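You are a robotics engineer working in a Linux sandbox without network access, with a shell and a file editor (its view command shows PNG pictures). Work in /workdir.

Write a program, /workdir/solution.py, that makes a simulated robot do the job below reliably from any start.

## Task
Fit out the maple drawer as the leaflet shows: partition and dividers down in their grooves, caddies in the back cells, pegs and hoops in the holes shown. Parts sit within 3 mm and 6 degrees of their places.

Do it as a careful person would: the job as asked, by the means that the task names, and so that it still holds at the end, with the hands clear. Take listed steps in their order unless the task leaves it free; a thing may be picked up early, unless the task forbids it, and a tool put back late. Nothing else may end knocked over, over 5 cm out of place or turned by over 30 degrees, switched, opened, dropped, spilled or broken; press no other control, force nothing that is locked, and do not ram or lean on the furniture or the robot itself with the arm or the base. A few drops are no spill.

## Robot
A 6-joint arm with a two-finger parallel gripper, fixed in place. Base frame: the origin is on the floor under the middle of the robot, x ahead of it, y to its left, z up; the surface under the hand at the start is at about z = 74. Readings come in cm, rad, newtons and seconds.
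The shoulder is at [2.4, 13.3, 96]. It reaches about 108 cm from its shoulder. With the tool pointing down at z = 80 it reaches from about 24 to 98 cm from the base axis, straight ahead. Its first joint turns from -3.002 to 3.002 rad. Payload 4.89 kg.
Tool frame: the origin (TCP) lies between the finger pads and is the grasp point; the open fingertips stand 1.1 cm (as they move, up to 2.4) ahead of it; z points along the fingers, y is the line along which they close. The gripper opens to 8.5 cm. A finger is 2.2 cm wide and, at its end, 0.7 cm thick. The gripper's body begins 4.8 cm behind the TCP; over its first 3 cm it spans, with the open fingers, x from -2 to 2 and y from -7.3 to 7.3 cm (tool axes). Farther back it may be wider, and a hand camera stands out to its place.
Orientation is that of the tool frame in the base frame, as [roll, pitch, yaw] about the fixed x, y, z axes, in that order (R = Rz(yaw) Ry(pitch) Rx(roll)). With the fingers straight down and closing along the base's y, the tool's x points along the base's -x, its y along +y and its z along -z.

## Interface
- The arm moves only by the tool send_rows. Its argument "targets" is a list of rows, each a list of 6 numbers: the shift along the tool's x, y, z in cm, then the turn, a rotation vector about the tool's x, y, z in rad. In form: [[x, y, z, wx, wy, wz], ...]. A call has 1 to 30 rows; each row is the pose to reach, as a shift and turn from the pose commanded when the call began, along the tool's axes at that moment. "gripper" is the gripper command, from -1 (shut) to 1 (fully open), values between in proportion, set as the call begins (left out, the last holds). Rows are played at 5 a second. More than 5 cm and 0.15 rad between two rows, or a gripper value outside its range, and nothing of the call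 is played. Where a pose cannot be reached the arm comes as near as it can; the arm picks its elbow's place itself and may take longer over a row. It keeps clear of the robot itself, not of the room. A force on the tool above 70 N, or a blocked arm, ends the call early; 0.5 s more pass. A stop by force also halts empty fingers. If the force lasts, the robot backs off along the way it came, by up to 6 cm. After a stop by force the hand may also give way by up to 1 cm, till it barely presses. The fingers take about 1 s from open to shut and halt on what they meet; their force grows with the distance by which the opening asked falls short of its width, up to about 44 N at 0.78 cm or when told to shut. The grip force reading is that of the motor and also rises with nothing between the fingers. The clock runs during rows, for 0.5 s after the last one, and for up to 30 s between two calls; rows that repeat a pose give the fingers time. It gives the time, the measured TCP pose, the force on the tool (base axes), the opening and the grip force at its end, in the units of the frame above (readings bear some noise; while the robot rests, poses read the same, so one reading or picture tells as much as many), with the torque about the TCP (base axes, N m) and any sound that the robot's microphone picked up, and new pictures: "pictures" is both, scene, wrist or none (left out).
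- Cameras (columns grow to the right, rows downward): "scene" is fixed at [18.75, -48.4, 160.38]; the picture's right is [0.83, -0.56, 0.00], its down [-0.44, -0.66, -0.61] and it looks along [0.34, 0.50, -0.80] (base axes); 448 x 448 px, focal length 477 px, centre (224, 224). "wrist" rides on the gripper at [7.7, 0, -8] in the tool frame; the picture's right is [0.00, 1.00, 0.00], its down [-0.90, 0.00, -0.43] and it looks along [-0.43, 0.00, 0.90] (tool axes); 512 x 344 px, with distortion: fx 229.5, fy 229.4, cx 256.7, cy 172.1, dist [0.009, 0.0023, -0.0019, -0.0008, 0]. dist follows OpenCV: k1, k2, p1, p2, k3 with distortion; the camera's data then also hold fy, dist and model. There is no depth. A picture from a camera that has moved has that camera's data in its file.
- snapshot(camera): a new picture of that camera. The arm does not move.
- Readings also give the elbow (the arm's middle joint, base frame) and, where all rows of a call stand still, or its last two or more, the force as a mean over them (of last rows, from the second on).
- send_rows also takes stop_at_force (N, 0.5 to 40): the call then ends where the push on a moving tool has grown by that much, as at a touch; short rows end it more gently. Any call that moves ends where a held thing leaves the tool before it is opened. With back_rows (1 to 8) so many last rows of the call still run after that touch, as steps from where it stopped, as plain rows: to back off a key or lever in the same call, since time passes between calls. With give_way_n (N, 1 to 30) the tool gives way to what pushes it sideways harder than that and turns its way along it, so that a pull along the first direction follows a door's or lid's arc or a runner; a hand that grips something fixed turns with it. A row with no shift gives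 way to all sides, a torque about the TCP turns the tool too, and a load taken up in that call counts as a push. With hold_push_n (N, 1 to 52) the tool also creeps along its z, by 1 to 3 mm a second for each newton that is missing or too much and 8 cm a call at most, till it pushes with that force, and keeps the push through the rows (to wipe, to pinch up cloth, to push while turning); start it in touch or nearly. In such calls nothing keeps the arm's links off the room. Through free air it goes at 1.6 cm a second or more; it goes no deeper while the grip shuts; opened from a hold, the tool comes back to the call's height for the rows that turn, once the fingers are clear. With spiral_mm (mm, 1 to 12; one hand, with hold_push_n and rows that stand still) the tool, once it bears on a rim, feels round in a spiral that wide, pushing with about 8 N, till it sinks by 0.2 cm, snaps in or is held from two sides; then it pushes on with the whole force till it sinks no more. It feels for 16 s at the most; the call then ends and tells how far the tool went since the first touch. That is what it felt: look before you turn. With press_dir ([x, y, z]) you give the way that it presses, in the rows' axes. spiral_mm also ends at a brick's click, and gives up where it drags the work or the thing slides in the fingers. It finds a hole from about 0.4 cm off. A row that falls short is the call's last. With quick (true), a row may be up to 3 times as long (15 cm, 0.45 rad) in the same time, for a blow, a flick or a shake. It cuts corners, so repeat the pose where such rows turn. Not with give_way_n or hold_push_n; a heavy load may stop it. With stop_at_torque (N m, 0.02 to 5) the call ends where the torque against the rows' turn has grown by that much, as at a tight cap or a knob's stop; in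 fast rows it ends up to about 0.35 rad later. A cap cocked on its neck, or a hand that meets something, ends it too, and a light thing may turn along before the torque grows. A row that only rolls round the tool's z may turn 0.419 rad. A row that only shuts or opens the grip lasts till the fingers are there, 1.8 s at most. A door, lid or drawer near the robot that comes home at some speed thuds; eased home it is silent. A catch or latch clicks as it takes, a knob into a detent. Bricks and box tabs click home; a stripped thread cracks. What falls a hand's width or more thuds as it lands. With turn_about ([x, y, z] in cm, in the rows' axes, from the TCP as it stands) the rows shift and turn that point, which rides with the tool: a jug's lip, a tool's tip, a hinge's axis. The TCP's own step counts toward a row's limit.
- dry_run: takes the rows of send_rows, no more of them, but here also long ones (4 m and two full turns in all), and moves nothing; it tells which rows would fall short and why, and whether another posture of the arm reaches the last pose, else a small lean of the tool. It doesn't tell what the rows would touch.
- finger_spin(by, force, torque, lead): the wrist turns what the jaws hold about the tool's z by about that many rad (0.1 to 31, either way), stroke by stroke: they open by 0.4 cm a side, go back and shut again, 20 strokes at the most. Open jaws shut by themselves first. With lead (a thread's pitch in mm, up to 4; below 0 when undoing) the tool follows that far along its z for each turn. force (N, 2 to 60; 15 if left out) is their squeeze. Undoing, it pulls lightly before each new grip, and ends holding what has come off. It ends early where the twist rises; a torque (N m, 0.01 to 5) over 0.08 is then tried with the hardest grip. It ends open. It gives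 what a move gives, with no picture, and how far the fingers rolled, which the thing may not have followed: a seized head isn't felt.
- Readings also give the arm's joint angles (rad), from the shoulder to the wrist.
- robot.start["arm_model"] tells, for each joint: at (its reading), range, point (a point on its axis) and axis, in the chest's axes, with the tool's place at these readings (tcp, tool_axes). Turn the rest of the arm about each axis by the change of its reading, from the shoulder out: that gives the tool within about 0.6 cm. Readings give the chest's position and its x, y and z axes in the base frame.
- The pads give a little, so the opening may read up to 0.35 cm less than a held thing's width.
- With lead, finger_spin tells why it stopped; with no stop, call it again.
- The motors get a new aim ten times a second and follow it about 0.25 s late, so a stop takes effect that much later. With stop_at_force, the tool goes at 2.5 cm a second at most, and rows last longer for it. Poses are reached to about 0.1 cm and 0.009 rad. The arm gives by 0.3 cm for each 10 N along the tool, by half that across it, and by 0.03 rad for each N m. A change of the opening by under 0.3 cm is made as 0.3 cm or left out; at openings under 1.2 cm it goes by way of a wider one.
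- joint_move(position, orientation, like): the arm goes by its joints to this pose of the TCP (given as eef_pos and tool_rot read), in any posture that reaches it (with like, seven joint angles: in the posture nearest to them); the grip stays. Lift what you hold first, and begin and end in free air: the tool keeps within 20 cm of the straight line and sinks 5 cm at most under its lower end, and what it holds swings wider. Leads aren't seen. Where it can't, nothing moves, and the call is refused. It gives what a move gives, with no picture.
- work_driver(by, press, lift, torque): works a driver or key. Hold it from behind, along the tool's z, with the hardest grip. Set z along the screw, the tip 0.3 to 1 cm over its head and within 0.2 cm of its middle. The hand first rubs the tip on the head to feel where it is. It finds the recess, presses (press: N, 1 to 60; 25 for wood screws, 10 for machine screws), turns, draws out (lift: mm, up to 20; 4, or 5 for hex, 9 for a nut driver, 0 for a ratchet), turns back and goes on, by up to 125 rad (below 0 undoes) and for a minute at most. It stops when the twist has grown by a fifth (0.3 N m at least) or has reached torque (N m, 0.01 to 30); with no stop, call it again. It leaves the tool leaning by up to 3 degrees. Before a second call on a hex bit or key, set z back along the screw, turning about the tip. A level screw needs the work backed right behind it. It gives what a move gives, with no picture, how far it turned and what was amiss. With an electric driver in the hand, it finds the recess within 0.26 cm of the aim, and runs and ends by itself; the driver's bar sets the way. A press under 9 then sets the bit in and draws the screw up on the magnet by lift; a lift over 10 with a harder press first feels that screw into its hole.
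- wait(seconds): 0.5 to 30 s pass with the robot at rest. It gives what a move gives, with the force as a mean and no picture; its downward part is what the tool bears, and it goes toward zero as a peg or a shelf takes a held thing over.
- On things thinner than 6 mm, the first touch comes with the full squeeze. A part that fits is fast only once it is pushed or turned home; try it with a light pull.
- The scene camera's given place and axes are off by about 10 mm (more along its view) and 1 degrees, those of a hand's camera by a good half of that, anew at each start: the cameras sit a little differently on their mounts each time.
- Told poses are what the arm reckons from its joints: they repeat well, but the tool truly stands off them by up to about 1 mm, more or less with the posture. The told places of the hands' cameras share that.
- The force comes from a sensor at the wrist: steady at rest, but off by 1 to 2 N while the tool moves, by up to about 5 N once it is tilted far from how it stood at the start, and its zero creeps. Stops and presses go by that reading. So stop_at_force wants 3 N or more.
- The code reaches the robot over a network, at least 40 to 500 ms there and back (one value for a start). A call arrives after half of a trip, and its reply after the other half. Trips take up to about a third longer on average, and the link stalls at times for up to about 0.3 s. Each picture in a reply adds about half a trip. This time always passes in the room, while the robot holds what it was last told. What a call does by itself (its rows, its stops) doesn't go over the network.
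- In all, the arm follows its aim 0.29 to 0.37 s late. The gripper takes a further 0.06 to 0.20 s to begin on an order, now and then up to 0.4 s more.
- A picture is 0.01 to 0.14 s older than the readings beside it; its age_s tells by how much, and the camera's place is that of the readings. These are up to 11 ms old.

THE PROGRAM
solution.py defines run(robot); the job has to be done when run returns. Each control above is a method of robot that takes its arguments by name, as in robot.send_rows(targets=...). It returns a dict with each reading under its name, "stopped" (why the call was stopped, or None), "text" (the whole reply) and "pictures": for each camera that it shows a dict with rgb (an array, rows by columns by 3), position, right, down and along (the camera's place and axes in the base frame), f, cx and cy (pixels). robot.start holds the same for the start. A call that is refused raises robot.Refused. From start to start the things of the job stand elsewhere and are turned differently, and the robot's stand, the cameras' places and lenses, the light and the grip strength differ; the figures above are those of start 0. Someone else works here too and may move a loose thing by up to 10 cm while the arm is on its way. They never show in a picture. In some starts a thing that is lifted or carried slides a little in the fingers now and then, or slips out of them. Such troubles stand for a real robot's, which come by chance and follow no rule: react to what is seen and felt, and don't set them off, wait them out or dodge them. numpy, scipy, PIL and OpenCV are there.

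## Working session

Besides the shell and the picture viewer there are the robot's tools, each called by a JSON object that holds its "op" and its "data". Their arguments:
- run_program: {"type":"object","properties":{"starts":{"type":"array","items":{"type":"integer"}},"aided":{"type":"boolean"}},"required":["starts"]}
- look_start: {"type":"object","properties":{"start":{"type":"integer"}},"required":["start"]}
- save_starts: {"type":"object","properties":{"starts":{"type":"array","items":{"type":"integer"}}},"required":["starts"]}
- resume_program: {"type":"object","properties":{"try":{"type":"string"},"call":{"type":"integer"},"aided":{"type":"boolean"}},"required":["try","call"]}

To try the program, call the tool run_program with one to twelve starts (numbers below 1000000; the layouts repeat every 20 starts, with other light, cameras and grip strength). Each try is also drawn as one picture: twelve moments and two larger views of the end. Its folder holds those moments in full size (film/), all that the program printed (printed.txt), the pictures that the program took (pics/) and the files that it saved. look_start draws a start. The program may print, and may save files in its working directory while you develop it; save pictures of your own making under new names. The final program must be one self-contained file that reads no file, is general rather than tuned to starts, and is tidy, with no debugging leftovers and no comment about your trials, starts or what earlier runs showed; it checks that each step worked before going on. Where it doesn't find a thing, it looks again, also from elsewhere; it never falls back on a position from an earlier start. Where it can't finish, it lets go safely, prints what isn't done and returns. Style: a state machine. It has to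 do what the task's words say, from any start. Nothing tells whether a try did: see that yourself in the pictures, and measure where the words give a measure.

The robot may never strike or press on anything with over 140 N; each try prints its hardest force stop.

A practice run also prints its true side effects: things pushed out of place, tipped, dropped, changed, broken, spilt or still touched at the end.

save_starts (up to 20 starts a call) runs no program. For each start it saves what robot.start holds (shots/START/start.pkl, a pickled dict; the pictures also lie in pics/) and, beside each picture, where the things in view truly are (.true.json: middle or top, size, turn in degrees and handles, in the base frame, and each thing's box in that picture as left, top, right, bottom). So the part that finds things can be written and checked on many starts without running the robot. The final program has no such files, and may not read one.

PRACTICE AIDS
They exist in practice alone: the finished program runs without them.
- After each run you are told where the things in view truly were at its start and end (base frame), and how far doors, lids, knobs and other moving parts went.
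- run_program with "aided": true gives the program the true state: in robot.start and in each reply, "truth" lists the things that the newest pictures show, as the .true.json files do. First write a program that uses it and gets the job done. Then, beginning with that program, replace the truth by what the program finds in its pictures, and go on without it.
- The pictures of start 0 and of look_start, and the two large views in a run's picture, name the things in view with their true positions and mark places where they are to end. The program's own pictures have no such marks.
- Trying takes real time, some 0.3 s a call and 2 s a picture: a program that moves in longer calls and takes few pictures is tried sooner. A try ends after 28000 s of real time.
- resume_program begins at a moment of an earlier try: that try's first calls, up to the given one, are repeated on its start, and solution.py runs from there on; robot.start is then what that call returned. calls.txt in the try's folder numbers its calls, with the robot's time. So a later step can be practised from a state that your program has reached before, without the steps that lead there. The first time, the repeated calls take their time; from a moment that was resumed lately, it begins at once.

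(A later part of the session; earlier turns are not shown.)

```bash
cd /workdir && wc -l src/* && cat src/a_base.py src/b_arm.py src/b2_shapes.py
```

```text
  105 src/a_base.py
  202 src/b2_shapes.py
  122 src/b_arm.py
  117 src/c_camera.py
   75 src/d_fit.py
   72 src/e_drawer.py
  163 src/f_search.py
  343 src/g_world.py
  122 src/h_plan.py
  310 src/i_job.py
 1631 total
"""Fit out the maple drawer: partition, dividers, caddies, hoops and pegs.

Lengths are in cm, angles in rad, forces in N. The drawer's frame has its origin in the middle
of the hole grid on the pegboard's face, x from the front to the back and y toward the cells.
"""
import collections
import functools
import itertools

import cv2
import numpy as np
from scipy import ndimage
from scipy.optimize import least_squares
from scipy.spatial import Delaunay, cKDTree
from scipy.spatial.transform import Rotation

# ------------------------------------------------------------------------------ geometry

DOWN = np.diag([-1.0, 1.0, -1.0])
UP = np.array([0.0, 0.0, 1.0])
RANDOM = np.random.default_rng(1)


def turn(vector):
    return cv2.Rodrigues(np.array(vector, float))[0]


def turn_vector(matrix):
    return Rotation.from_matrix(matrix).as_rotvec()


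def spin(yaw):
    return turn([0, 0, yaw])


def wrap(yaw):
    return (yaw + np.pi) % (2 * np.pi) - np.pi


def norm(vector):
    return np.linalg.norm(vector, axis=-1)


def unit(vector):
    return vector / np.maximum(norm(vector), 1e-9)[..., None]


def cross(a, b):
    return np.array([a[1] * b[2] - a[2] * b[1], a[2] * b[0] - a[0] * b[2], a[0] * b[1] - a[1] * b[0]])


def angle(a, b):
    return np.arctan2(norm(cross(a, b)), a @ b)


class Frame:
    """A rigid pose. `a @ b` chains two poses and `a(points)` maps points out of the frame."""

    def __init__(self, p=(0, 0, 0), R=np.eye(3)):
        self.p, self.R = np.array(p, float), np.array(R, float)

    def __call__(self, points):
        return np.asarray(points, float) @ self.R.T + self.p

    def __matmul__(self, other):
        return Frame(self(other.p), self.R @ other.R)

    def inverse(self):
        return Frame(-self.p @ self.R, self.R.T)

    def local(self, points):
        return (np.asarray(points, float) - self.p) @ self.R

    def shifted(self, shift):
        return Frame(self.p + shift, self.R)

    def raised(self, rise):
        return self.shifted(rise * UP)

    def at_height(self, z):
        return self.raised(z - self.p[2])

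    def backed(self, way):
        return self.shifted(-way * self.R[:, 2])

    def nudged(self, step):
        """This pose after a shift and a turn (six numbers) along its own axes."""
        return self @ Frame(step[:3], turn(step[3:]))

    def step_to(self, other):
        return np.r_[self.local(other.p), turn_vector(self.R.T @ other.R)]

    @property
    def yaw(self):
        return np.arctan2(self.R[1, 0], self.R[0, 0])


def level(x, y, z, yaw=0.0):
    return Frame([x, y, z], spin(yaw))


def hand_axes(yaw=0.0, pitch=0.0, roll=0.0):
    """Tool axes; at zero the fingers point down, with the camera on the side of the robot."""
    return spin(yaw) @ turn([0, pitch, 0]) @ turn([roll, 0, 0]) @ DOWN


# ------------------------------------------------------------------------------ the arm

JAW_WIDTHS = [0.0, 0.84, 1.71, 3.04, 4.25, 6.45, 8.53]
JAW_ORDERS = [-1.0, -0.8, -0.6, -0.3, 0.0, 0.5, 1.0]
CAMERA_ON_TOOL = np.array([7.7, 0.0, -8.0])
WRIST_TO_TCP, WRIST_LINK, SIDE_OFFSET, ARM_SPAN = 24.2, 10.0, 13.4, 81.6
ROLL_LIMIT = 2.95


def tip_reach(width):
    """How far the fingertips stand ahead of the TCP at this opening."""
    return 2.4 - 1.3 * (width / 8.5) ** 2.2


def tool_pose(reply):
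    return Frame(reply["eef_pos"], Rotation.from_euler("xyz", reply["tool_rot"]).as_matrix())


class Arm:
    """Moves the tool through poses given in the base frame."""

    def __init__(self, robot):
        self.robot = robot
        self.shoulder = np.add(robot.start["chest position"], robot.start["arm_model"]["point"][0])
        self.read(robot.start)
        self.aim = self.pose

    def read(self, reply):
        self.reply = reply
        self.pose = tool_pose(reply)
        self.force = np.array(reply.get("mean force", reply["wrist_force"]), float)
        self.width = reply["width"]
        self.stopped = bool(reply["stopped"]) or any("out of reach" in key for key in reply)

    def links(self, pose):
        """The wrist's middle, and the directions of its short link and of its offset to the side."""
        wrist = pose.p - WRIST_TO_TCP * pose.R[:, 2]
        x, y, _ = wrist - self.shoulder
        heading = np.arctan2(y, x) - np.arcsin(SIDE_OFFSET / max(np.hypot(x, y), 14.0))
        side = np.array([-np.sin(heading), np.cos(heading), 0.0])
        return wrist, unit(cross(side, pose.R[:, 2])), side

    def wrist_points(self, pose):
        wrist, link, side = self.links(pose)
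        return wrist + np.cumsum([0 * link, WRIST_LINK * link, -SIDE_OFFSET * side], 0)

    def posture(self, pose):
        """The first joint's angle, the last joint's angle and the reach to spare at a pose."""
        wrist, link, side = self.links(pose)
        roll = np.arctan2(cross(link, pose.R[:, 0]) @ pose.R[:, 2], link @ pose.R[:, 0])
        span = norm(wrist + WRIST_LINK * link - SIDE_OFFSET * side - self.shoulder)
        return np.arctan2(-side[0], side[1]), roll, min(ARM_SPAN - span, span - 20.0)

    def reaches(self, pose, spare=0.7):
        _, roll, reach = self.posture(pose)
        return reach > spare and abs(roll) < ROLL_LIMIT

    def drawn_in(self, pose):
        """The pose, moved toward the shoulder as far as it takes to reach it."""
        inward = unit((self.shoulder - pose.p) * [1, 1, 0])
        poses = (pose.shifted(inward * way) for way in range(30))
        return next((other for other in poses if self.posture(other)[2] > 0.7), pose)

    def split(self, pose):
        """A pose as position, lean and a yaw counted the way the last joint can turn."""
        lean = unit(cross(-UP, pose.R[:, 2])) * angle(-UP, pose.R[:, 2])
        yaw = Frame(R=turn(-lean) @ pose.R @ DOWN).yaw
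        heading, roll, _ = self.posture(pose)
        return np.r_[pose.p, lean, heading - roll + wrap(yaw - heading + roll)]

    def between(self, start, end, stride, swing):
        a, b = self.split(start), self.split(end)
        count = max(norm(b[:3] - a[:3]) / stride, (norm(b[3:6] - a[3:6]) + abs(b[6] - a[6])) / swing)
        count = max(1, int(np.ceil(count)))
        steps = [a + (b - a) * (k + 1) / count for k in range(count)]
        return [Frame(s[:3], turn(s[3:6]) @ spin(s[6]) @ DOWN) for s in steps]

    def play(self, poses, **options):
        """Send one call. Rows count from the robot's own aim, which is followed by where the tool comes to rest."""
        rows = [[float(value) for value in self.aim.step_to(pose)] for pose in poses]
        self.read(self.robot.send_rows(targets=rows, **options))
        self.aim = self.pose if self.stopped or "hold_push_n" in options else poses[-1]
        if rows[-2:-1] == rows[-1:]:
            self.aim = self.aim.nudged(0.3 * self.aim.step_to(self.pose))
        return not self.stopped

    def move(self, *waypoints, stride=4.5, swing=0.13, rest=1, width=None, **options):
        """Go through the waypoints on straight lines; False if the arm was stopped on the way."""
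        poses, start = [], self.aim
        for waypoint in waypoints:
            poses += self.between(start, waypoint, stride, swing)
            start = waypoint
        poses += [start] * rest
        if width is not None:
            options["gripper"] = float(np.interp(width, JAW_WIDTHS, JAW_ORDERS))
        while poses:
            count = 1
            while count < min(30, len(poses)) and norm(self.aim.step_to(poses[count])[3:]) < 2.0:
                count += 1
            batch, poses = poses[:count], poses[count:]
            if not self.play(batch, **options):
                return False
        return True

    def feel(self, pose, force=5.0):
        """Go slowly toward a pose; False if something was touched first."""
        return self.move(pose, stride=0.5, stop_at_force=force)

    def jaws(self, width):
        return self.move(rest=3, width=width)

    def turned_as(self, pose, tolerances):
        return bool((np.abs(turn_vector(pose.R @ self.pose.R.T)) < tolerances).all())

    def settle(self, pose, tolerances):
        """Go to a pose till the tool's turn is right. The motors ignore tiny turns, so it swings in anew each time."""
        self.move(pose, stride=2.5, rest=2)
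        for _ in range(3):
            if not self.stopped and not self.turned_as(pose, tolerances):
                self.move(pose @ Frame(R=turn(RANDOM.normal(size=3) * 0.012)), pose, rest=2)
        return not self.stopped

# ------------------------------------------------------------------------------ shapes

def across(axis):
    """Two unit vectors at right angles to an axis and to each other."""
    first = unit(cross(axis, np.eye(3)[np.argmin(np.abs(axis))]))
    return first, cross(axis, first)


def spaced(start, end, gap, inset=0.0):
    """Points along a line, at most `gap` apart, that keep `inset` away from its ends."""
    start, end = np.array(start, float), np.array(end, float)
    length = norm(end - start)
    inset = min(inset, 0.3 * length)
    count = int(np.ceil((length - 2 * inset) / gap)) + 1
    return start + np.linspace(inset, length - inset, max(count, 2))[:, None] * unit(end - start)


def scattered(points, count):
    """The indices of so many points that lie far apart."""
    chosen, gaps = [], norm(points - points.mean(0))
    for _ in range(count):
        chosen.append(gaps.argmax())
        gaps = np.minimum(gaps, norm(points - points[chosen[-1]]))
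    return chosen


class Solid:
    """A union of convex pieces, each the common part of six slabs (normal, offset, half width)."""

    def __init__(self, slabs=np.zeros((0, 6, 5))):
        self.slabs = np.asarray(slabs, np.float32)

    def __add__(self, other):
        return Solid(np.concatenate([self.slabs, other.slabs]))

    def placed(self, pose):
        normals = self.slabs[..., :3] @ pose.R.T
        return Solid(np.dstack([normals, self.slabs[..., 3] + normals @ pose.p, self.slabs[..., 4]]))

    def heights(self, points):
        flat = np.reshape(points, (-1, 3)).astype(np.float32)
        normals = self.slabs[..., :3].transpose(1, 0, 2)
        return normals @ flat.T - self.slabs[..., 3].T[..., None]

    def gaps(self, points):
        """A lower bound of each piece's distance to each point; negative inside."""
        return (np.abs(self.heights(points)) - self.slabs[..., 4].T[..., None]).max(0)

    def distance(self, points):
        return self.gaps(points).min(0, initial=99.0)

    def near(self, point, radius):
        return Solid(self.slabs[self.gaps(point)[:, 0] < radius])

    def first_hit(self, eye, points):
        """How far along the line from the eye to each point the solid is met; 1 is at the point."""
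        start, hits = self.heights(eye), []
        for batch in np.array_split(points, 1 + len(points) * len(self.slabs) // 40000):
            slope = self.heights(batch) - start
            slope[np.abs(slope) < 1e-6] = 1e-6
            middle, half = -start / slope, (self.slabs[..., 4].T[..., None] - 0.03) / np.abs(slope)
            enter, leave = (middle - half).max(0), (middle + half).min(0)
            hits.append(np.where((enter < leave) & (enter > 0.03), enter, 9.0).min(0, initial=9.0))
        return np.concatenate(hits)


class Shape:
    """Boxes (low corner, high corner[, pose]) and rods (end, end, radius) that make one body."""

    def __init__(self, boxes=(), rods=(), gap=0.45, core=0.2):
        self.core = core
        slabs, edges, skin, self.rods, self.corners = [], [], [], [], []
        for low, high, *pose in boxes:
            pose = pose[0] if pose else Frame()
            middle, half = pose(np.add(low, high) / 2), np.abs(np.subtract(high, low)) / 2
            slabs.append([[*n, n @ middle, h] for n, h in zip(pose.R.T, half)] * 2)
            self.corners.append(pose(list(itertools.product(*zip(low, high)))))
            for axis, signs in itertools.product(range(3), itertools.product((-1, 1), repeat=2)):
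                along, first, second = np.roll(pose.R.T, -axis, 0)
                length, *sides = np.roll(half, -axis)
                first, second = first * signs[0], second * signs[1]
                corner = middle + first * sides[0] + second * sides[1]
                ends = corner - along * length, corner + along * length
                edges += [[point, along, first, second] for point in spaced(*ends, gap, 0.15)]
            ticks = [np.linspace(a, b, 2 + int(abs(b - a) / 1.3)) for a, b in zip(low, high)]
            grid = np.stack(np.meshgrid(*ticks), -1).reshape(-1, 3)
            skin += list(pose(grid[((grid == low) | (grid == high)).any(1)]))
        for start, end, radius in rods:
            start, end = np.array(start, float), np.array(end, float)
            axis, middle = unit(end - start), (start + end) / 2
            first, second = across(axis)
            spokes = [first * np.cos(a) + second * np.sin(a) for a in np.arange(20) * np.pi / 10]
            slabs.append([[*axis, axis @ middle, norm(end - start) / 2]]
                         + [[*n, n @ middle, 0.97 * radius] for n in spokes[:10:2]])
            for centre, out in ((start, -axis), (end, axis)):
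                edges += [[centre + radius * n, cross(axis, n), n, out] for n in spokes if radius > 0.5]
            skin += [p + radius * n for p in spaced(start, end, max(1.0, radius))
                     for n in spokes[::2 if radius > 0.5 else 5]]
            self.rods.append((spaced(start, end, gap, 0.2), axis, radius))
        self.solid = Solid(slabs)
        point, along, first, second = np.array(edges).transpose(1, 0, 2)
        sharp = ((self.solid.distance(point + 0.06 * (first - second)) > 0)
                 & (self.solid.distance(point + 0.06 * (second - first)) > 0))
        self.edges = point[sharp], along[sharp]
        self.skin = np.array(skin)
        self.middle, self.size = (self.skin.min(0) + self.skin.max(0)) / 2, np.ptp(self.skin, axis=0)

    def turned(self, axes):
        """The pose that turns the shape about its middle."""
        return Frame(self.middle - axes @ self.middle, axes)

    def lying(self, axes):
        """The pose with these axes that has the shape's middle over the origin and its lowest point at zero."""
        return Frame(-axes @ self.middle - ((self.skin - self.middle) @ axes[2]).min() * UP, axes)

    def probes(self):
        """A few points deeper in the shape than its core, and a few on its edges and wires with their directions."""
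        random = np.random.default_rng(0)
        cloud = self.middle + self.size * random.uniform(-0.5, 0.5, (6000, 3))
        wires = [(line, np.tile(axis, (len(line), 1))) for line, axis, radius in self.rods if radius < 0.5]
        points, directions = map(np.concatenate, zip(self.edges, *wires))
        chosen = scattered(points, 40)
        inner = cloud[self.solid.distance(cloud) < -self.core]
        return inner[scattered(inner, 20)], points[chosen], directions[chosen]

    def outline(self, eye):
        """Points on the edges and contours seen from the eye, and their directions."""
        points, directions = [self.edges[0]], [self.edges[1]]
        for line, axis, radius in self.rods:
            ray = cross(axis, cross(eye - line[0], axis))
            lean = min(radius / max(norm(ray), 1e-6), 1.0)
            for side in (-1, 1):
                points.append(line + radius * (side * np.sqrt(1 - lean ** 2) * cross(axis, unit(ray))
                                               + lean * unit(ray)))
                directions.append(np.tile(axis, (len(line), 1)))
        points, directions = np.concatenate(points), np.concatenate(directions)
        seen = self.solid.first_hit(eye, points) >= 1
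        return points[seen], directions[seen]


def blocks(xs, ys, zs):
    """Boxes for all combinations of the spans (from, to, from, to, ...) along the three axes."""
    spans = [list(zip(cuts[::2], cuts[1::2])) for cuts in (xs, ys, zs)]
    return [tuple(zip(*box)) for box in itertools.product(*spans)]


def mirrored(*cuts):
    return [-cut for cut in cuts[::-1]] + list(cuts)


def strut(start, end, half_x, half_width):
    """A box between two points (y, z) of the tool's closing plane."""
    (y0, z0), (y1, z1) = start, end
    pose = Frame([0, y0, z0], turn([np.arctan2(z1 - z0, y1 - y0), 0, 0]))
    return (-half_x, -0.3, -half_width), (half_x, np.hypot(y1 - y0, z1 - z0) + 0.3, half_width), pose


@functools.lru_cache(None)
def hand_shape(width):
    """The gripper, the camera and the wrist in the tool frame."""
    tip, half = tip_reach(width), width / 2
    boxes = [((7.0, -1.8, -12.0), (10.4, 1.8, -8.0)), ((3.0, -0.9, -13.5), (8.0, 0.9, -10.0)),
             ((-5.9, -2.0, -12.0), (-3.0, 2.0, -7.4)), ((-2.0, -3.7, -8.0), (2.0, 3.7, -4.8))]
    for side in (-1, 1):
        joint, knuckle = (side * (half + 2.5), tip - 5.1), (side * (5.5 + 0.085 * width), -6.3 - 0.28 * width)
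        boxes += [((-1.1, side * half, tip - 3.8), (1.1, side * (half + 0.72), tip)),
                  strut((side * (half + 0.7), tip - 2.7), joint, 1.1, 0.55), strut(joint, knuckle, 1.4, 0.65),
                  strut((side * (half + 0.8), tip - 4.4), (side * 1.3, -7.7), 2.0, 0.7)]
    return Shape(boxes, [((0, 0, -7.3), (0, 0, -19), 4.0), ((0, 0, -19), (0, 0, -29), 5.0)], gap=9.0)


# Each part's frame has its origin in the middle of its top or handle, z up.
PARTITION = Shape(blocks(mirrored(13), (-0.6, 0.2), (-6, 0)) + blocks(mirrored(3.93, 4.87, 13), (0.2, 0.6), (-6, 0)))
LONG_DIVIDER = Shape(blocks(mirrored(13), mirrored(0.4), (-5.6, -2.8))
                     + blocks(mirrored(3.93, 4.87, 13), mirrored(0.4), (-2.8, 0)))
CROSS_DIVIDER = Shape(blocks(mirrored(9.8), mirrored(0.4), (-2.8, 0))
                      + blocks(mirrored(2.73, 3.67, 9.8), mirrored(0.4), (-5.6, -2.8)))
CADDY = Shape(blocks(mirrored(2.63), mirrored(3.38, 3.63), (-7.4, -3.6))
              + blocks(mirrored(2.38, 2.63), mirrored(3.63), (-7.4, -3.6))
              + blocks(mirrored(2.63), mirrored(3.63), (-7.4, -7.1))
              + blocks(mirrored(2.35), mirrored(0.2), (-7.2, -1.75))
              + blocks(mirrored(1.7), mirrored(0.53), (-1.75, -0.05)), gap=0.35, core=0.06)
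HOOP = Shape(rods=[((-2.2, 0, 0), (2.2, 0, 0), 0.73)] + [
    ((s * a[0], 0, a[1]), (s * b[0], 0, b[1]), radius) for s in (-1, 1) for a, b, radius in (
        ((2.2, 0), (5.2, 0), 0.3), ((5.2, 0), (6.08, -0.37), 0.3), ((6.08, -0.37), (6.45, -1.25), 0.3),
        ((6.45, -1.25), (6.45, -6.97), 0.3), ((6.45, -6.97), (6.45, -7.22), 0.76),
        ((6.45, -7.22), (6.45, -8.12), 0.3))], gap=0.35, core=0.35)
PEG = Shape(rods=[((0, 0, -0.42), (0, 0, -6.56), 0.98), ((0, 0, -6.56), (0, 0, -7.5), 0.3)], gap=0.3, core=0.35)

DRAWER = Shape(blocks(mirrored(13.21), (-8.96, 29.75), (-2.2, -1)) + blocks(mirrored(12.51), (-8.96, 8.98), (-1, 0))
               + blocks(mirrored(14.01), (-10.45, -8.96, 29.75, 30.54), (-2.2, 5.08))
               + blocks(mirrored(13.21, 14.01), (-8.96, 29.75), (-2.2, 5.08))
               + blocks(mirrored(12.51, 13.21), (-8.96, 9.01, 10.28, 16.06, 16.94, 22.46, 23.34, 29.07), (-1, 5.08))
               + blocks(mirrored(3.96, 4.83, 13.21), (29.07, 29.75), (-1, 5.08))
               + blocks((-15.82, -14.01), (-11.39, 31.49), (-2.2, 6.22)), gap=0.8)
HOLES = np.array([(4.0 * (row - 2.5), 4.3 * (column - 1.5), 0) for row in range(6) for column in range(4)])
RACK = Shape(blocks(mirrored(8.5), mirrored(10.4), (0, 0.8))
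             + blocks(mirrored(6.1, 7.9), mirrored(0.57, 3.63, 4.77, 7.83, 8.97, 10.4), (0.8, 2.3)), gap=0.8)
HOOP_BOARD = Shape(blocks(mirrored(9.8), mirrored(9.8), (0, 1.5)), gap=0.8)
LEAFLET = Shape([((0, -21, 0), (0.2, 21, 30.3), Frame(R=turn([0, np.pi / 6, 0])))], gap=1.5, core=0.04)
```

```bash
cd /workdir && cat src/g_world.py
```

```text
# ------------------------------------------------------------------------------ the parts and their places

Grip = collections.namedtuple("Grip", "tool width cost")
Slot = collections.namedtuple("Slot", "kind pose name")
X, Y, Z = np.eye(3)
BOTH_WAYS = [Frame(), level(0, 0, 0, np.pi)]


def grips(point, closing, width, depths, swings, shifts=(0.0,), approach=-Z, cost=0.0):
    """Tool poses in a part's frame: the fingertips pass the point by a depth, swung about the closing line."""
    found = []
    for depth, swing, shift, side in itertools.product(depths, mirrored(*swings) + [0], shifts, (1, -1)):
        y, z = side * closing, turn(swing * closing) @ approach
        x = cross(y, z)
        place = point + shift * cross(y, approach) + (depth - tip_reach(width)) * z
        found.append(Grip(Frame(place, np.c_[x, y, z]), width,
                          cost + abs(swing) + 1.5 * (depths[0] - depth) + 0.3 * abs(shift - shifts[0])))
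    return found


def board_grips(thickness, shift):
    return grips([0, 0, -1.0], Y, thickness, (1.4, 0.5), (0.35, 0.7), (shift, -2.2, 2.2, -6.8, 6.8))


def board_rescues(shape):
    """Grips for a fallen board: across its height from either face, and by its faces at any edge."""
    (length, thickness, height), found = np.round(shape.size, 1), []
    for side in (-1, 1):
        found += grips(shape.middle + side * (0.4 - thickness / 2) * -Y, Z, height, (0.25, 0.05, -0.15, -0.35),
                       (0.2, 0.35, 0.5), (0, -1.5, 1.5, -6.8, 6.8), -side * Y, 1.0)
        found += grips(shape.middle + side * (height / 2 - 1) * Z, Y, thickness, (1.4, 0.5), (0.35, 0.7, 1.0),
                       (0, -2.2, 2.2, -6.8, 6.8), -side * Z, 1.0)
        found += grips(shape.middle + side * (length / 2 - 1.5) * X, Y, thickness, (1.6, 0.5), (0.35, 0.7),
                       approach=-side * X, cost=4.0)
    return found


def hoop_grips(rolls):
    return [grip for roll in rolls for grip in grips([0, 0, 0], turn(roll * X) @ Y, 1.43, (1.35, 0.6), (0.3, 0.6),
                                                     approach=turn(roll * X) @ -Z, cost=abs(roll))]


def body_grips(point, closing, width, depths, approaches, shifts=(0.0,)):
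    return [grip for approach in approaches
            for grip in grips(point, closing, width, depths, (0.25, 0.5), shifts, approach, 1.0)]


class Kind:
    """A sort of thing.

    colour: its mean and spread beside maple; rise: how high over the table it rests as supplied;
    holds: grips for putting it in; rescues: further grips for a fallen one; turns: the ways round it fits;
    entry: how far over its goal it meets its place; play: the yaw it allows; wobble: its roll in the fingers.
    """

    def __init__(self, shape, colour, rise=0.0, holds=(), rescues=(), turns=BOTH_WAYS, entry=6.1, play=0.0035,
                 wobble=0.001):
        self.shape, self.colour, self.turns = shape, colour, turns
        self.entry, self.play, self.wobble = entry, play, wobble
        self.stances = [(np.eye(3), rise)] + [(QUARTER_TURNS[3], 0.06)] * (shape is PEG)
        self.grips = sorted(holds, key=lambda grip: grip.cost)
        self.all_grips = sorted([*holds, *rescues], key=lambda grip: grip.cost)
        self.sames = turns if shape is PEG else [Frame()]

    def squared(self, pose):
        """A round thing that leans is taken to be turned about its own z so that its y is level."""
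        if self.shape is not PEG or abs(pose.R[2, 2]) > 0.99:
            return pose
        return pose @ level(0, 0, 0, np.arctan2(-pose.R[2, 1], -pose.R[2, 0]))

    def rested(self, pose):
        """The nearest pose in which the thing rests."""
        pose = self.squared(pose)
        axes, rise = max(self.stances, key=lambda stance: stance[0][2] @ pose.R[2])
        x, y, _ = pose(self.shape.middle)
        return level(x, y, TABLE_Z + rise, Frame(R=pose.R @ axes.T).yaw) @ self.shape.lying(axes)


PARTITIONS = Kind(PARTITION, ((0.17, -0.1, -1.2), (0.07, 0.12, 0.4)), 0.8, board_grips(1.2, 0),
                  board_rescues(PARTITION), [Frame()])
LONGS = Kind(LONG_DIVIDER, ((0.1, -0.1, -0.55), (0.08, 0.09, 0.42)), 0.8, board_grips(0.8, 0),
             board_rescues(LONG_DIVIDER))
CROSSES = Kind(CROSS_DIVIDER, ((0.34, -0.26, -0.92), (0.07, 0.11, 0.35)), 0.8, board_grips(0.8, 1.3),
               board_rescues(CROSS_DIVIDER))
CADDIES = Kind(CADDY, ((-0.14, 0.17, -1.15), (0.06, 0.06, 0.5)), 0.0,
               grips([0, 0, -0.9], Y, 1.2, (1.1, 0.5), (0.3, 0.6, 0.85))
               + grips([0, 0, -0.9], X, 3.4, (0.9, 0.5), (0.3, 0.6, 0.85), cost=2.0),
               body_grips([0, 0, -0.9], Y, 1.2, (0.9, 0), (X, -X))
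               + body_grips([0, 0, -0.9], X, 3.4, (1.0, 0.4), (Y, -Y))
               + body_grips([0, 0, -5.5], X, 5.26, (0.5, -0.7), (Z, Y, -Y)), play=0.02)
HOOPS = Kind(HOOP, ((-0.09, 0.16, -0.85), (0.05, 0.06, 0.3)), 0.6,
             hoop_grips((0, -0.3, 0.3, -0.6, 0.6, -0.9, 0.9))
             + [grip for side in (-1, 1)
                for grip in grips([6.45 * side, 0, -2.6], X, 0.6, (0.7, 0.3, 0.1), (0.4, 0.7, 0.95, 1.15), cost=3.0)],
             hoop_grips(mirrored(1.2, 1.57, 1.9, 2.3, 2.7, 3.1))
             + [grip for side in (-1, 1) for grip in body_grips([6.45 * side, 0, -3], X, 0.6, (1.0, 0.5), (Y, -Y))],
             entry=0.9, play=0.007, wobble=0.01)
PEGS = Kind(PEG, ((0.17, -0.09, -1.03), (0.08, 0.1, 0.33)), 0.0,
            grips([0, 0, -1.3], Y, 1.97, (0.8,), (0.25, 0.5))
            + grips([0, 0, -2.0], Y, 1.97, (0.6, 0.35, 0.15), (0.5, 0.8, 0.95, 1.1, 1.25), cost=0.5),
            body_grips([0, 0, -3.5], Y, 1.97, (0.8, 0.45), [X], (0, -2, 2))
            + body_grips([0, 0, -5.5], Y, 1.97, (0.8,), [Z]) + body_grips([0, 0, -3.75], Z, 7.5, (0.7,), [X]),
            [level(0, 0, 0, yaw) for yaw in np.arange(24) * np.pi / 12], entry=0.9, play=1.0)
FIXTURES = [Kind(LEAFLET, ((-0.06, 0.14, 0), (0.06, 0.07, 0.25))),
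            Kind(HOOP_BOARD, ((-0.04, -0.08, -0.05), (0.035, 0.045, 0.2)))]
BOARDS = [PARTITIONS, LONGS, CROSSES]

# The leaflet's steps in their order, in the drawer's frame.
SLOTS = ([Slot(PARTITIONS, level(0, 9.645, 5.0), "partition")]
         + [Slot(LONGS, level(0, y, 4.6), "long divider") for y in (16.5, 22.905)]
         + [Slot(CROSSES, level(x, 19.73, 4.6, np.pi / 2), "cross divider") for x in (4.4, -4.4)]
         + [Slot(CADDIES, level(8.65, y, 6.4, np.pi / 2), "caddy") for y in (13.17, 19.7, 26.17)]
         + [Slot(HOOPS, level(x, 0, 7.25, np.pi / 2), "hoop") for x in (10, 6, 2)]
         + [Slot(PEGS, level(x, y, 6.6), "peg") for x in (-2, -10) for y in (6.45, -2.15)])
# Flat tops of the drawer's walls, and the feet of the three walls around the pegboard with x pointing inward.
RIMS = [level(0, -9.7, 5.08), level(0, 29.8, 5.08)] + [level(x, 10, 5.08, np.pi / 2) for x in (-13.26, 13.26)]
WALLS = [level(0, -8.96, 0, np.pi / 2), level(-12.51, 0, 0), level(12.51, 0, 0, np.pi)]
STOCK = collections.Counter(FIXTURES + [slot.kind for slot in SLOTS])


class Part:
    """A thing that has been found. One that lies askew keeps its pictures, as one alone does not place it."""

    def __init__(self, kind, pose, views=()):
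        self.kind, self.shape, self.pose, self.views, self.slot = kind, kind.shape, pose, list(views), None

    @property
    def askew(self):
        return bool(self.views)

    @property
    def middle(self):
        return self.pose(self.shape.middle)


# ------------------------------------------------------------------------------ what is known of the table

SEEN = 0.48
RESTING = np.array([0.5, 0.5, 0.03, 0.003, 0.003, 0.1])
ASKEW = np.array([0.5, 0.5, 0.5, 0.1, 0.1, 0.1])
SEATED = np.array([0.2, 0.06, 0.1, 0.002, 0.002, 0.003])
# Ways a part can slip in the fingers: by how much it has to fit better to be believed, its spread along the
# tool's x and z and about its y, and the shifts, slides downward and swings to start from.
SLIPS = [(0.08, (0.1, 0.02, 0.003), (-0.6, -0.3, 0.3, 0.6), [0], [0]),
         (0.06, (0.1, 0.15, 0.003), [0], np.arange(0.3, 2.5, 0.2), [0]),
         (0.15, (0.3, 0.4, 0.05), [0], np.arange(-0.5, 2.1, 0.5), np.arange(-0.4, 0.41, 0.1))]


def along(axes, spread):
    """A spread of shifts and turns, given along other axes."""
    return np.sqrt(np.reshape(spread, (2, 3)) ** 2 @ axes ** 2).ravel()


def nearest(poses, pose):
    """The one of the poses that is turned most like a given one."""
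    return max(poses, key=lambda other: np.sum(other.R * pose.R))


def solid_of(things):
    return sum((shape.solid.placed(pose) for shape, pose in things), Solid())


class World:
    def __init__(self):
        self.lens, self.drawer, self.table, self.rack, self.parts = Lens(), None, None, None, []

    def things(self, without=None):
        things = [(DRAWER, self.drawer), (RACK, self.rack)]
        things += [(part.shape, part.pose) for part in self.parts if part is not without]
        return [(shape, pose) for shape, pose in things if pose]

    def screen(self, without=None):
        return solid_of(self.things(without))

    def missing(self, kind):
        return STOCK[kind] - sum(part.kind is kind for part in self.parts)

    def empty_slots(self):
        return [slot for slot in SLOTS if all(part.slot is not slot for part in self.parts)]

    def goals(self, slot):
        return [self.drawer @ slot.pose @ way for way in slot.kind.turns]

    def seated(self, pose, slot):
        goal = nearest(self.goals(slot), pose)
        off = angle(pose.R[:, 2], UP) if slot.kind is PEGS else norm(goal.step_to(pose)[3:])
        return norm(pose.p - goal.p) < 0.35 and off < 0.08

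    def seat(self, part, slot):
        part.slot, part.pose, part.views = slot, nearest(self.goals(slot), part.pose), []

    def track_drawer(self, views):
        """Follow the drawer, and the parts in it; False if the pictures show that it is not where it was."""
        screen = solid_of(self.things()[1:])
        pose = fit_edges(views, DRAWER, self.drawer, [0.5, 0.5, 0, 0, 0, 0.03], (6, 3, 2), screen)
        matches = [match_holes(view, pose, 0.25) for view in views]
        hits, by_holes = edge_hits(views, DRAWER, pose, screen), sum(len(match.holes) for match in matches) >= 8
        log("   drawer edges", self.drawer.step_to(pose)[[0, 1, 5]] * [1, 1, 1000], "sup %.2f n %d" % (edge_support(views, DRAWER, pose, screen), len(hits)), [len(m.holes) for m in matches], pose.step_to(fit_holes(matches, pose))[[0, 1, 5]] * [1, 1, 1000] if by_holes else "")  #dev
        if len(hits) > 40 and hits.mean() < 0.4:
            return False
        if by_holes or len(hits) > 40:
            self.move_drawer(fit_holes(matches, pose) if by_holes else pose)
        return True

    def move_drawer(self, pose):
        for part in self.parts:
            if part.slot:
                part.pose = pose @ self.drawer.inverse() @ part.pose
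        self.drawer = pose

    def find_drawer(self, views):
        pose = best_drawer(views, [pose for view in views for pose, _ in grid_guesses(view)])
        if pose:
            self.move_drawer(pose)
        return bool(pose) and self.track_drawer(views)

    def track(self, part, views):
        """Follow a part in new pictures; False if they do not show it where it was."""
        screen = self.screen(part)
        spread = ASKEW if part.askew else along(part.pose.R, RESTING)
        pose = fit_edges(part.views + views, part.shape, part.pose, spread, (7, 4, 2), screen)
        support = edge_support(views, part.shape, pose, screen)
        log("   track", nm(part), "sup %.2f n %d" % (support, len(edge_hits(views, part.shape, pose, screen))), "step", pose.p - part.pose.p, "%.3f" % norm(part.pose.step_to(pose)[3:]), "err", terr(part, pose))  #dev
        if support > SEEN:
            part.pose = part.kind.squared(pose)
            if part.askew:
                part.views = (part.views + views)[-5:]
                self.brought_to_rest(part)
        return support > SEEN

    def fit_seated(self, part, slot, views):
        return fit_edges(views, part.shape, nearest(self.goals(slot), part.pose), SEATED, (5, 3, 2), self.screen(part))

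    def sits(self, part, slot, views):
        """Whether the pictures show a part in a slot. Several of them also tell whether it is all the way down."""
        screen, pose = self.screen(part), self.fit_seated(part, slot, views)
        support, colour = edge_support(views, part.shape, pose, screen), colour_share(views, part.kind, pose, screen)
        log("   sits", nm(part), "sup %.2f col %.2f" % (support, colour), (self.drawer @ slot.pose).local(pose.p))  #dev
        if len(views) > 1:
            other = fit_edges(views, part.shape, pose.raised(0.5), ASKEW, (5, 3, 2), screen)
            log("     or", "sup %.2f" % edge_support(views, part.shape, other, screen), pose.step_to(other))  #dev
            if not self.seated(other, slot) and edge_support(views, part.shape, other, screen) > support + 0.15:
                return False
        return support > 0.33 and colour > -0.85

    def in_sight(self, part, views):
        return len(edge_hits(views, part.shape, part.pose, self.screen(part))) > 60

    def confirm(self, part, views):
        if not self.in_sight(part, views):
            return True
        return self.sits(part, part.slot, views) if part.slot else self.track(part, views)

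    def update(self, views, around=None):
        """Check all that the pictures should show, and look for what is missing, around a point if given."""
        if not self.track_drawer(views):
            self.find_drawer(views)
        self.parts = [part for part in self.parts if self.confirm(part, views)]
        outline = self.table.outline
        low, high = (outline.min_bound, outline.max_bound) if around is None else (around[:2] - 18, around[:2] + 18)
        cloud = RANDOM.uniform((*low, TABLE_Z + 0.3), (*high, TABLE_Z + 10), (100000, 3))
        cloud = cloud[(outline.find_simplex(cloud[:, :2]) >= 0) | (around is not None)]
        for askew, kind in itertools.product((False, False, True), STOCK):
            if self.missing(kind) and not (askew and kind in FIXTURES):
                self.find(kind, views, cloud[(norm(cloud[:, :2]) < 112) | (kind in FIXTURES)], askew)
            boards = [part for part in self.parts if part.kind in BOARDS and not part.slot]
            if not self.rack and len(boards) == 5:
                self.rack = level(*np.mean([part.middle[:2] for part in boards], 0), TABLE_Z, boards[0].pose.yaw)
        for slot in self.empty_slots():
            part = Part(slot.kind, self.goals(slot)[0])
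            if self.missing(slot.kind) and self.in_sight(part, views) and self.sits(part, slot, views):
                self.seat(part, slot)
                self.parts.append(part)

    def find(self, kind, views, cloud, askew):
        """Add the missing things of a kind that the pictures show, the plainest first."""
        search = Search([Clues(view, self.things()) for view in views], kind, askew)
        found = list(filter(None, (self.polished(search, views, pose) for pose in search.candidates(cloud))))
        while found and self.missing(kind):
            screen = self.screen()
            found = [part for part in found if np.mean(screen.distance(part.pose(kind.shape.probes[0])) < 0) < 0.15]
            merits = np.reshape([(edge_support(views, kind.shape, part.pose, screen),
                                  colour_share(views, kind, part.pose, screen)) for part in found], (-1, 2))
            log("  find", nm(Part(kind, None)), askew, *["%.2f,%.2f/%.1f" % (*m, norm(terr(p, p.pose))) + "*" * int(p.askew) for m, p in sorted(zip(merits, found), key=lambda e: -e[0] @ [1, .4])[:4]])  #dev
            merits = merits @ [1, 0.4] * (merits > [SEEN, 0.05]).all(1)
            if not merits.any():
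                return
            part = found.pop(merits.argmax())
            slots = [slot for slot in self.empty_slots() if slot.kind is kind and self.seated(part.pose, slot)]
            if slots:
                self.seat(part, slots[0])
            self.parts.append(part)

    def polished(self, search, views, pose):
        """A guess as a part, fitted to the edges and turned the right way round."""
        kind, shape, screen = search.kind, search.shape, self.screen()

        def fitted(start, spread):
            return fit_edges(views, shape, start, spread, (3, 2), screen)

        def evidence(other):
            return (edge_hits(views, shape, other, screen) - 0.4).sum() + 2 * other.R[2, 2]

        pose = fitted(pose, ASKEW if search.fallen else along(pose.R, RESTING))
        if edge_support(views, shape, pose, screen) < 0.75 * SEEN:
            return None
        loose = fitted(max([pose @ shape.turned(axes) for axes in HALF_TURNS], key=evidence), ASKEW)
        return self.brought_to_rest(Part(kind, kind.squared(loose), views))

    def brought_to_rest(self, part):
        """Take a part that seems askew to rest as usual, if its pictures bear that out nearly as well."""
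        screen, pose = self.screen(part), part.kind.rested(part.pose)
        pose = fit_edges(part.views, part.shape, pose, along(pose.R, RESTING), (3, 2), screen)
        loose, resting = (edge_support(part.views, part.shape, other, screen) for other in (part.pose, pose))
        if resting > loose - 0.1:
            part.pose, part.views = pose, []
        return part

    def track_held(self, part, view):
        """Follow a part in the fingers, where it may have slid or swung; False if the picture does not show it."""
        hold, screen = view.tool.inverse() @ part.pose, self.screen(part)

        def fitted(shift, slide, swing, slack):
            start = (view.tool.nudged([shift, 0, 0, 0, swing, 0]) @ hold).raised(-slide)
            spread = along(hold.R, [slack[0], 0.15, slack[1], part.kind.wobble, slack[2], part.kind.wobble])
            pose = fit_edges([view], part.shape, start, spread, (5, 3, 2), screen)
            crosswise = edge_hits([view], part.shape, pose, screen, 0.7)
            merit = edge_support([view], part.shape, pose, screen) + crosswise.sum() / (len(crosswise) + 2)
            return merit / 2, pose

        best = fitted(0, 0, 0, (0.08, 0.02, 0.003))
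        notes = [best]  #dev
        for margin, slack, *starts in SLIPS[:2 if part.kind in BOARDS else 3]:
            other = max((fitted(*start, slack) for start in itertools.product(*starts)), key=lambda entry: entry[0])
            notes.append(other)  #dev
            best = other if other[0] > best[0] + margin else best
        log("   held", nm(part), *["%s%.2f %s" % ("*" * (p is best[1]), s, (view.tool.inverse() @ p @ hold.inverse()).step_to(Frame()) * [-1, -1, -1, -1000, -1000, -1000]) for s, p in notes], "err", terr(part, best[1]))  #dev
        self.notes = notes  #dev
        if best[0] > 0.8 * SEEN:
            part.pose = best[1]
        return best[0] > 0.8 * SEEN
```

```bash
cd /workdir && cat src/h_plan.py
```

```text
# ------------------------------------------------------------------------------ planning

HOVER = 6.5
SIGHT = np.array([-0.3, 0.0, 0.954])
Plan = collections.namedtuple("Plan", "cost part grip pick opening")


class Obstacles:
    """The table and the things on it."""

    def __init__(self, things):
        self.solid = solid_of(things)
        self.skin = np.concatenate([pose(shape.skin) for shape, pose in things] + [np.zeros((1, 3))])

    def gap(self, shape, pose):
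        """About how far a shape at this pose stays from everything."""
        points, skin = pose(shape.skin), pose.local(self.skin)
        skin = skin[(np.abs(skin - shape.middle) < shape.size / 2 + 1.5).all(1)]
        low = points[points[:, 2] < TABLE_Z + 11]
        near = self.solid.near(pose(shape.middle), norm(shape.size) / 2)
        return min(shape.solid.distance(skin).min(initial=9), near.distance(low).min(initial=9),
                   points[:, 2].min() - TABLE_Z)

    @staticmethod
    def cells(points):
        return tuple(np.clip(points[:, :2] + 100.5, 0, 259).astype(int).T)

    def heights(self):
        heights = np.full((260, 260), TABLE_Z, np.float32)
        np.maximum.at(heights, self.cells(self.skin), self.skin[:, 2])
        return ndimage.maximum_filter(heights, 5)

    def rise(self, points):
        """How far these points have to go up to be over everything."""
        return (self.heights[self.cells(points)] - points[:, 2]).max()


class Planner:
    """Chooses grips and ways that the arm reaches and that keep clear of things."""

    def __init__(self, arm, world):
        self.arm, self.world = arm, world

    def strain(self, tool, lift):
        """How far the wrist has to roll for a pose of the tool; infinite if the arm cannot work there."""
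        if not all(self.arm.reaches(pose) for pose in (tool, tool.backed(HOVER), tool.raised(lift))):
            return np.inf
        return 0.04 * self.arm.posture(tool)[1] ** 2

    def crowding(self, tool, widths, obstacles):
        """How near the hand comes to things at a pose and on its way there; infinite if it would touch."""
        gap = min(obstacles.gap(hand_shape(round(width, 1)), tool.backed(back))
                  for width, back in [(width, 0) for width in widths] + [(max(widths), 2), (max(widths), 5)])
        wrist = self.arm.wrist_points(tool)
        if gap < 0.1 or min(obstacles.solid.distance(wrist).min(), wrist[:, 2].min() - TABLE_Z) < 7.5:
            return np.inf
        return 1.5 * max(1.2 - gap, 0) ** 2

    def best_tool(self, tools, widths, obstacles, lift, bound):
        """The cost and the pose of the best of these tool poses, if it costs less than the bound."""
        best = bound, None
        leans = np.arccos(np.clip([-tool.R[2, 2] for tool in tools], -1, 1))
        costs = 2 * leans ** 2 + 0.5 * leans + [0.08 * (3 - np.sum(tool.R * self.arm.aim.R)) for tool in tools]
        for index in np.argsort(costs):
            tool, cost = tools[index], costs[index]
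            if cost < best[0] and leans[index] < 1.3:
                cost += self.strain(tool, lift)
                cost += self.crowding(tool, widths, obstacles) if cost < best[0] else 0
                best = (cost, tool) if cost < best[0] else best
        return best

    def place(self, part, hold, width, goals, obstacles=None, bound=np.inf):
        """The cost and the tool's pose for putting a part, held this way, on the best of the goals."""
        tools = [goal @ hold.inverse() for goal in goals]
        obstacles = obstacles or Obstacles(self.world.things(part))
        return self.best_tool(tools, [width + 1], obstacles, part.kind.entry + 1, bound)

    def pick(self, part, goals):
        """The best plan for taking a part so that it can be put on one of the goals, or None."""
        best, obstacles = Plan(np.inf, *[None] * 4), Obstacles(self.world.things(part))
        turns = part.kind.turns if part.kind is PEGS else [Frame()]
        for grip, (spare, extra) in itertools.product(part.kind.grips, ((2.0, 0.0), (1.1, 0.8))):
            tools, opening = [part.pose @ way @ grip.tool for way in turns], grip.width + spare
            bound = best.cost - grip.cost - extra
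            if bound <= 0 or part.shape.solid.distance(grip.tool(hand_shape(round(opening, 1)).skin)).min() < 0.15:
                continue
            taking, tool = self.best_tool(tools, [grip.width, opening], obstacles, 3, bound)
            if tool:
                putting, end = self.place(part, grip.tool.inverse(), grip.width, goals, obstacles, bound - taking)
                best = Plan(grip.cost + extra + taking + putting, part, grip, tool, opening) if end else best
        return best if best.part else None

    def route(self, end, held=None):
        """Waypoints that take the hand, and a part in it, over everything to a pose."""
        start, obstacles = self.arm.aim, Obstacles(self.world.things(held))
        body = np.concatenate([hand_shape(width).skin for width in (0.0, 5.0)])
        if held:
            body = np.concatenate([body, self.arm.pose.local(held.pose(held.shape.skin))])
        height = min(start.p[2], end.p[2])
        for _ in range(4):
            over = [self.arm.drawn_in(pose.at_height(max(height, pose.p[2]))) for pose in (start, end)]
            path = [over[0]] + self.arm.between(*over, 2.0, 0.1)
            rises = [pose.p[2] + obstacles.rise(pose(body)) + 1.5 for pose in path]
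            if all(rise < pose.p[2] + 0.3 for rise, pose in zip(rises, path)):
                break
            height = max(rises)
        return over

    def viewpoint(self, eye, target, yaw):
        """A pose of the tool that puts the camera at the eye, or as near as it gets, looking at the target."""
        inward = unit((self.arm.shoulder - eye) * [1, 1, 0])
        for way in range(0, 60, 2):
            place, axes = eye + way * inward, hand_axes(yaw)
            sight, wanted = axes @ SIGHT, unit(target - place)
            axes = turn(unit(cross(sight, wanted)) * angle(sight, wanted)) @ axes
            pose = Frame(place - axes @ CAMERA_ON_TOOL, axes)
            if self.arm.reaches(pose, 1.5):
                return pose
        return None
```

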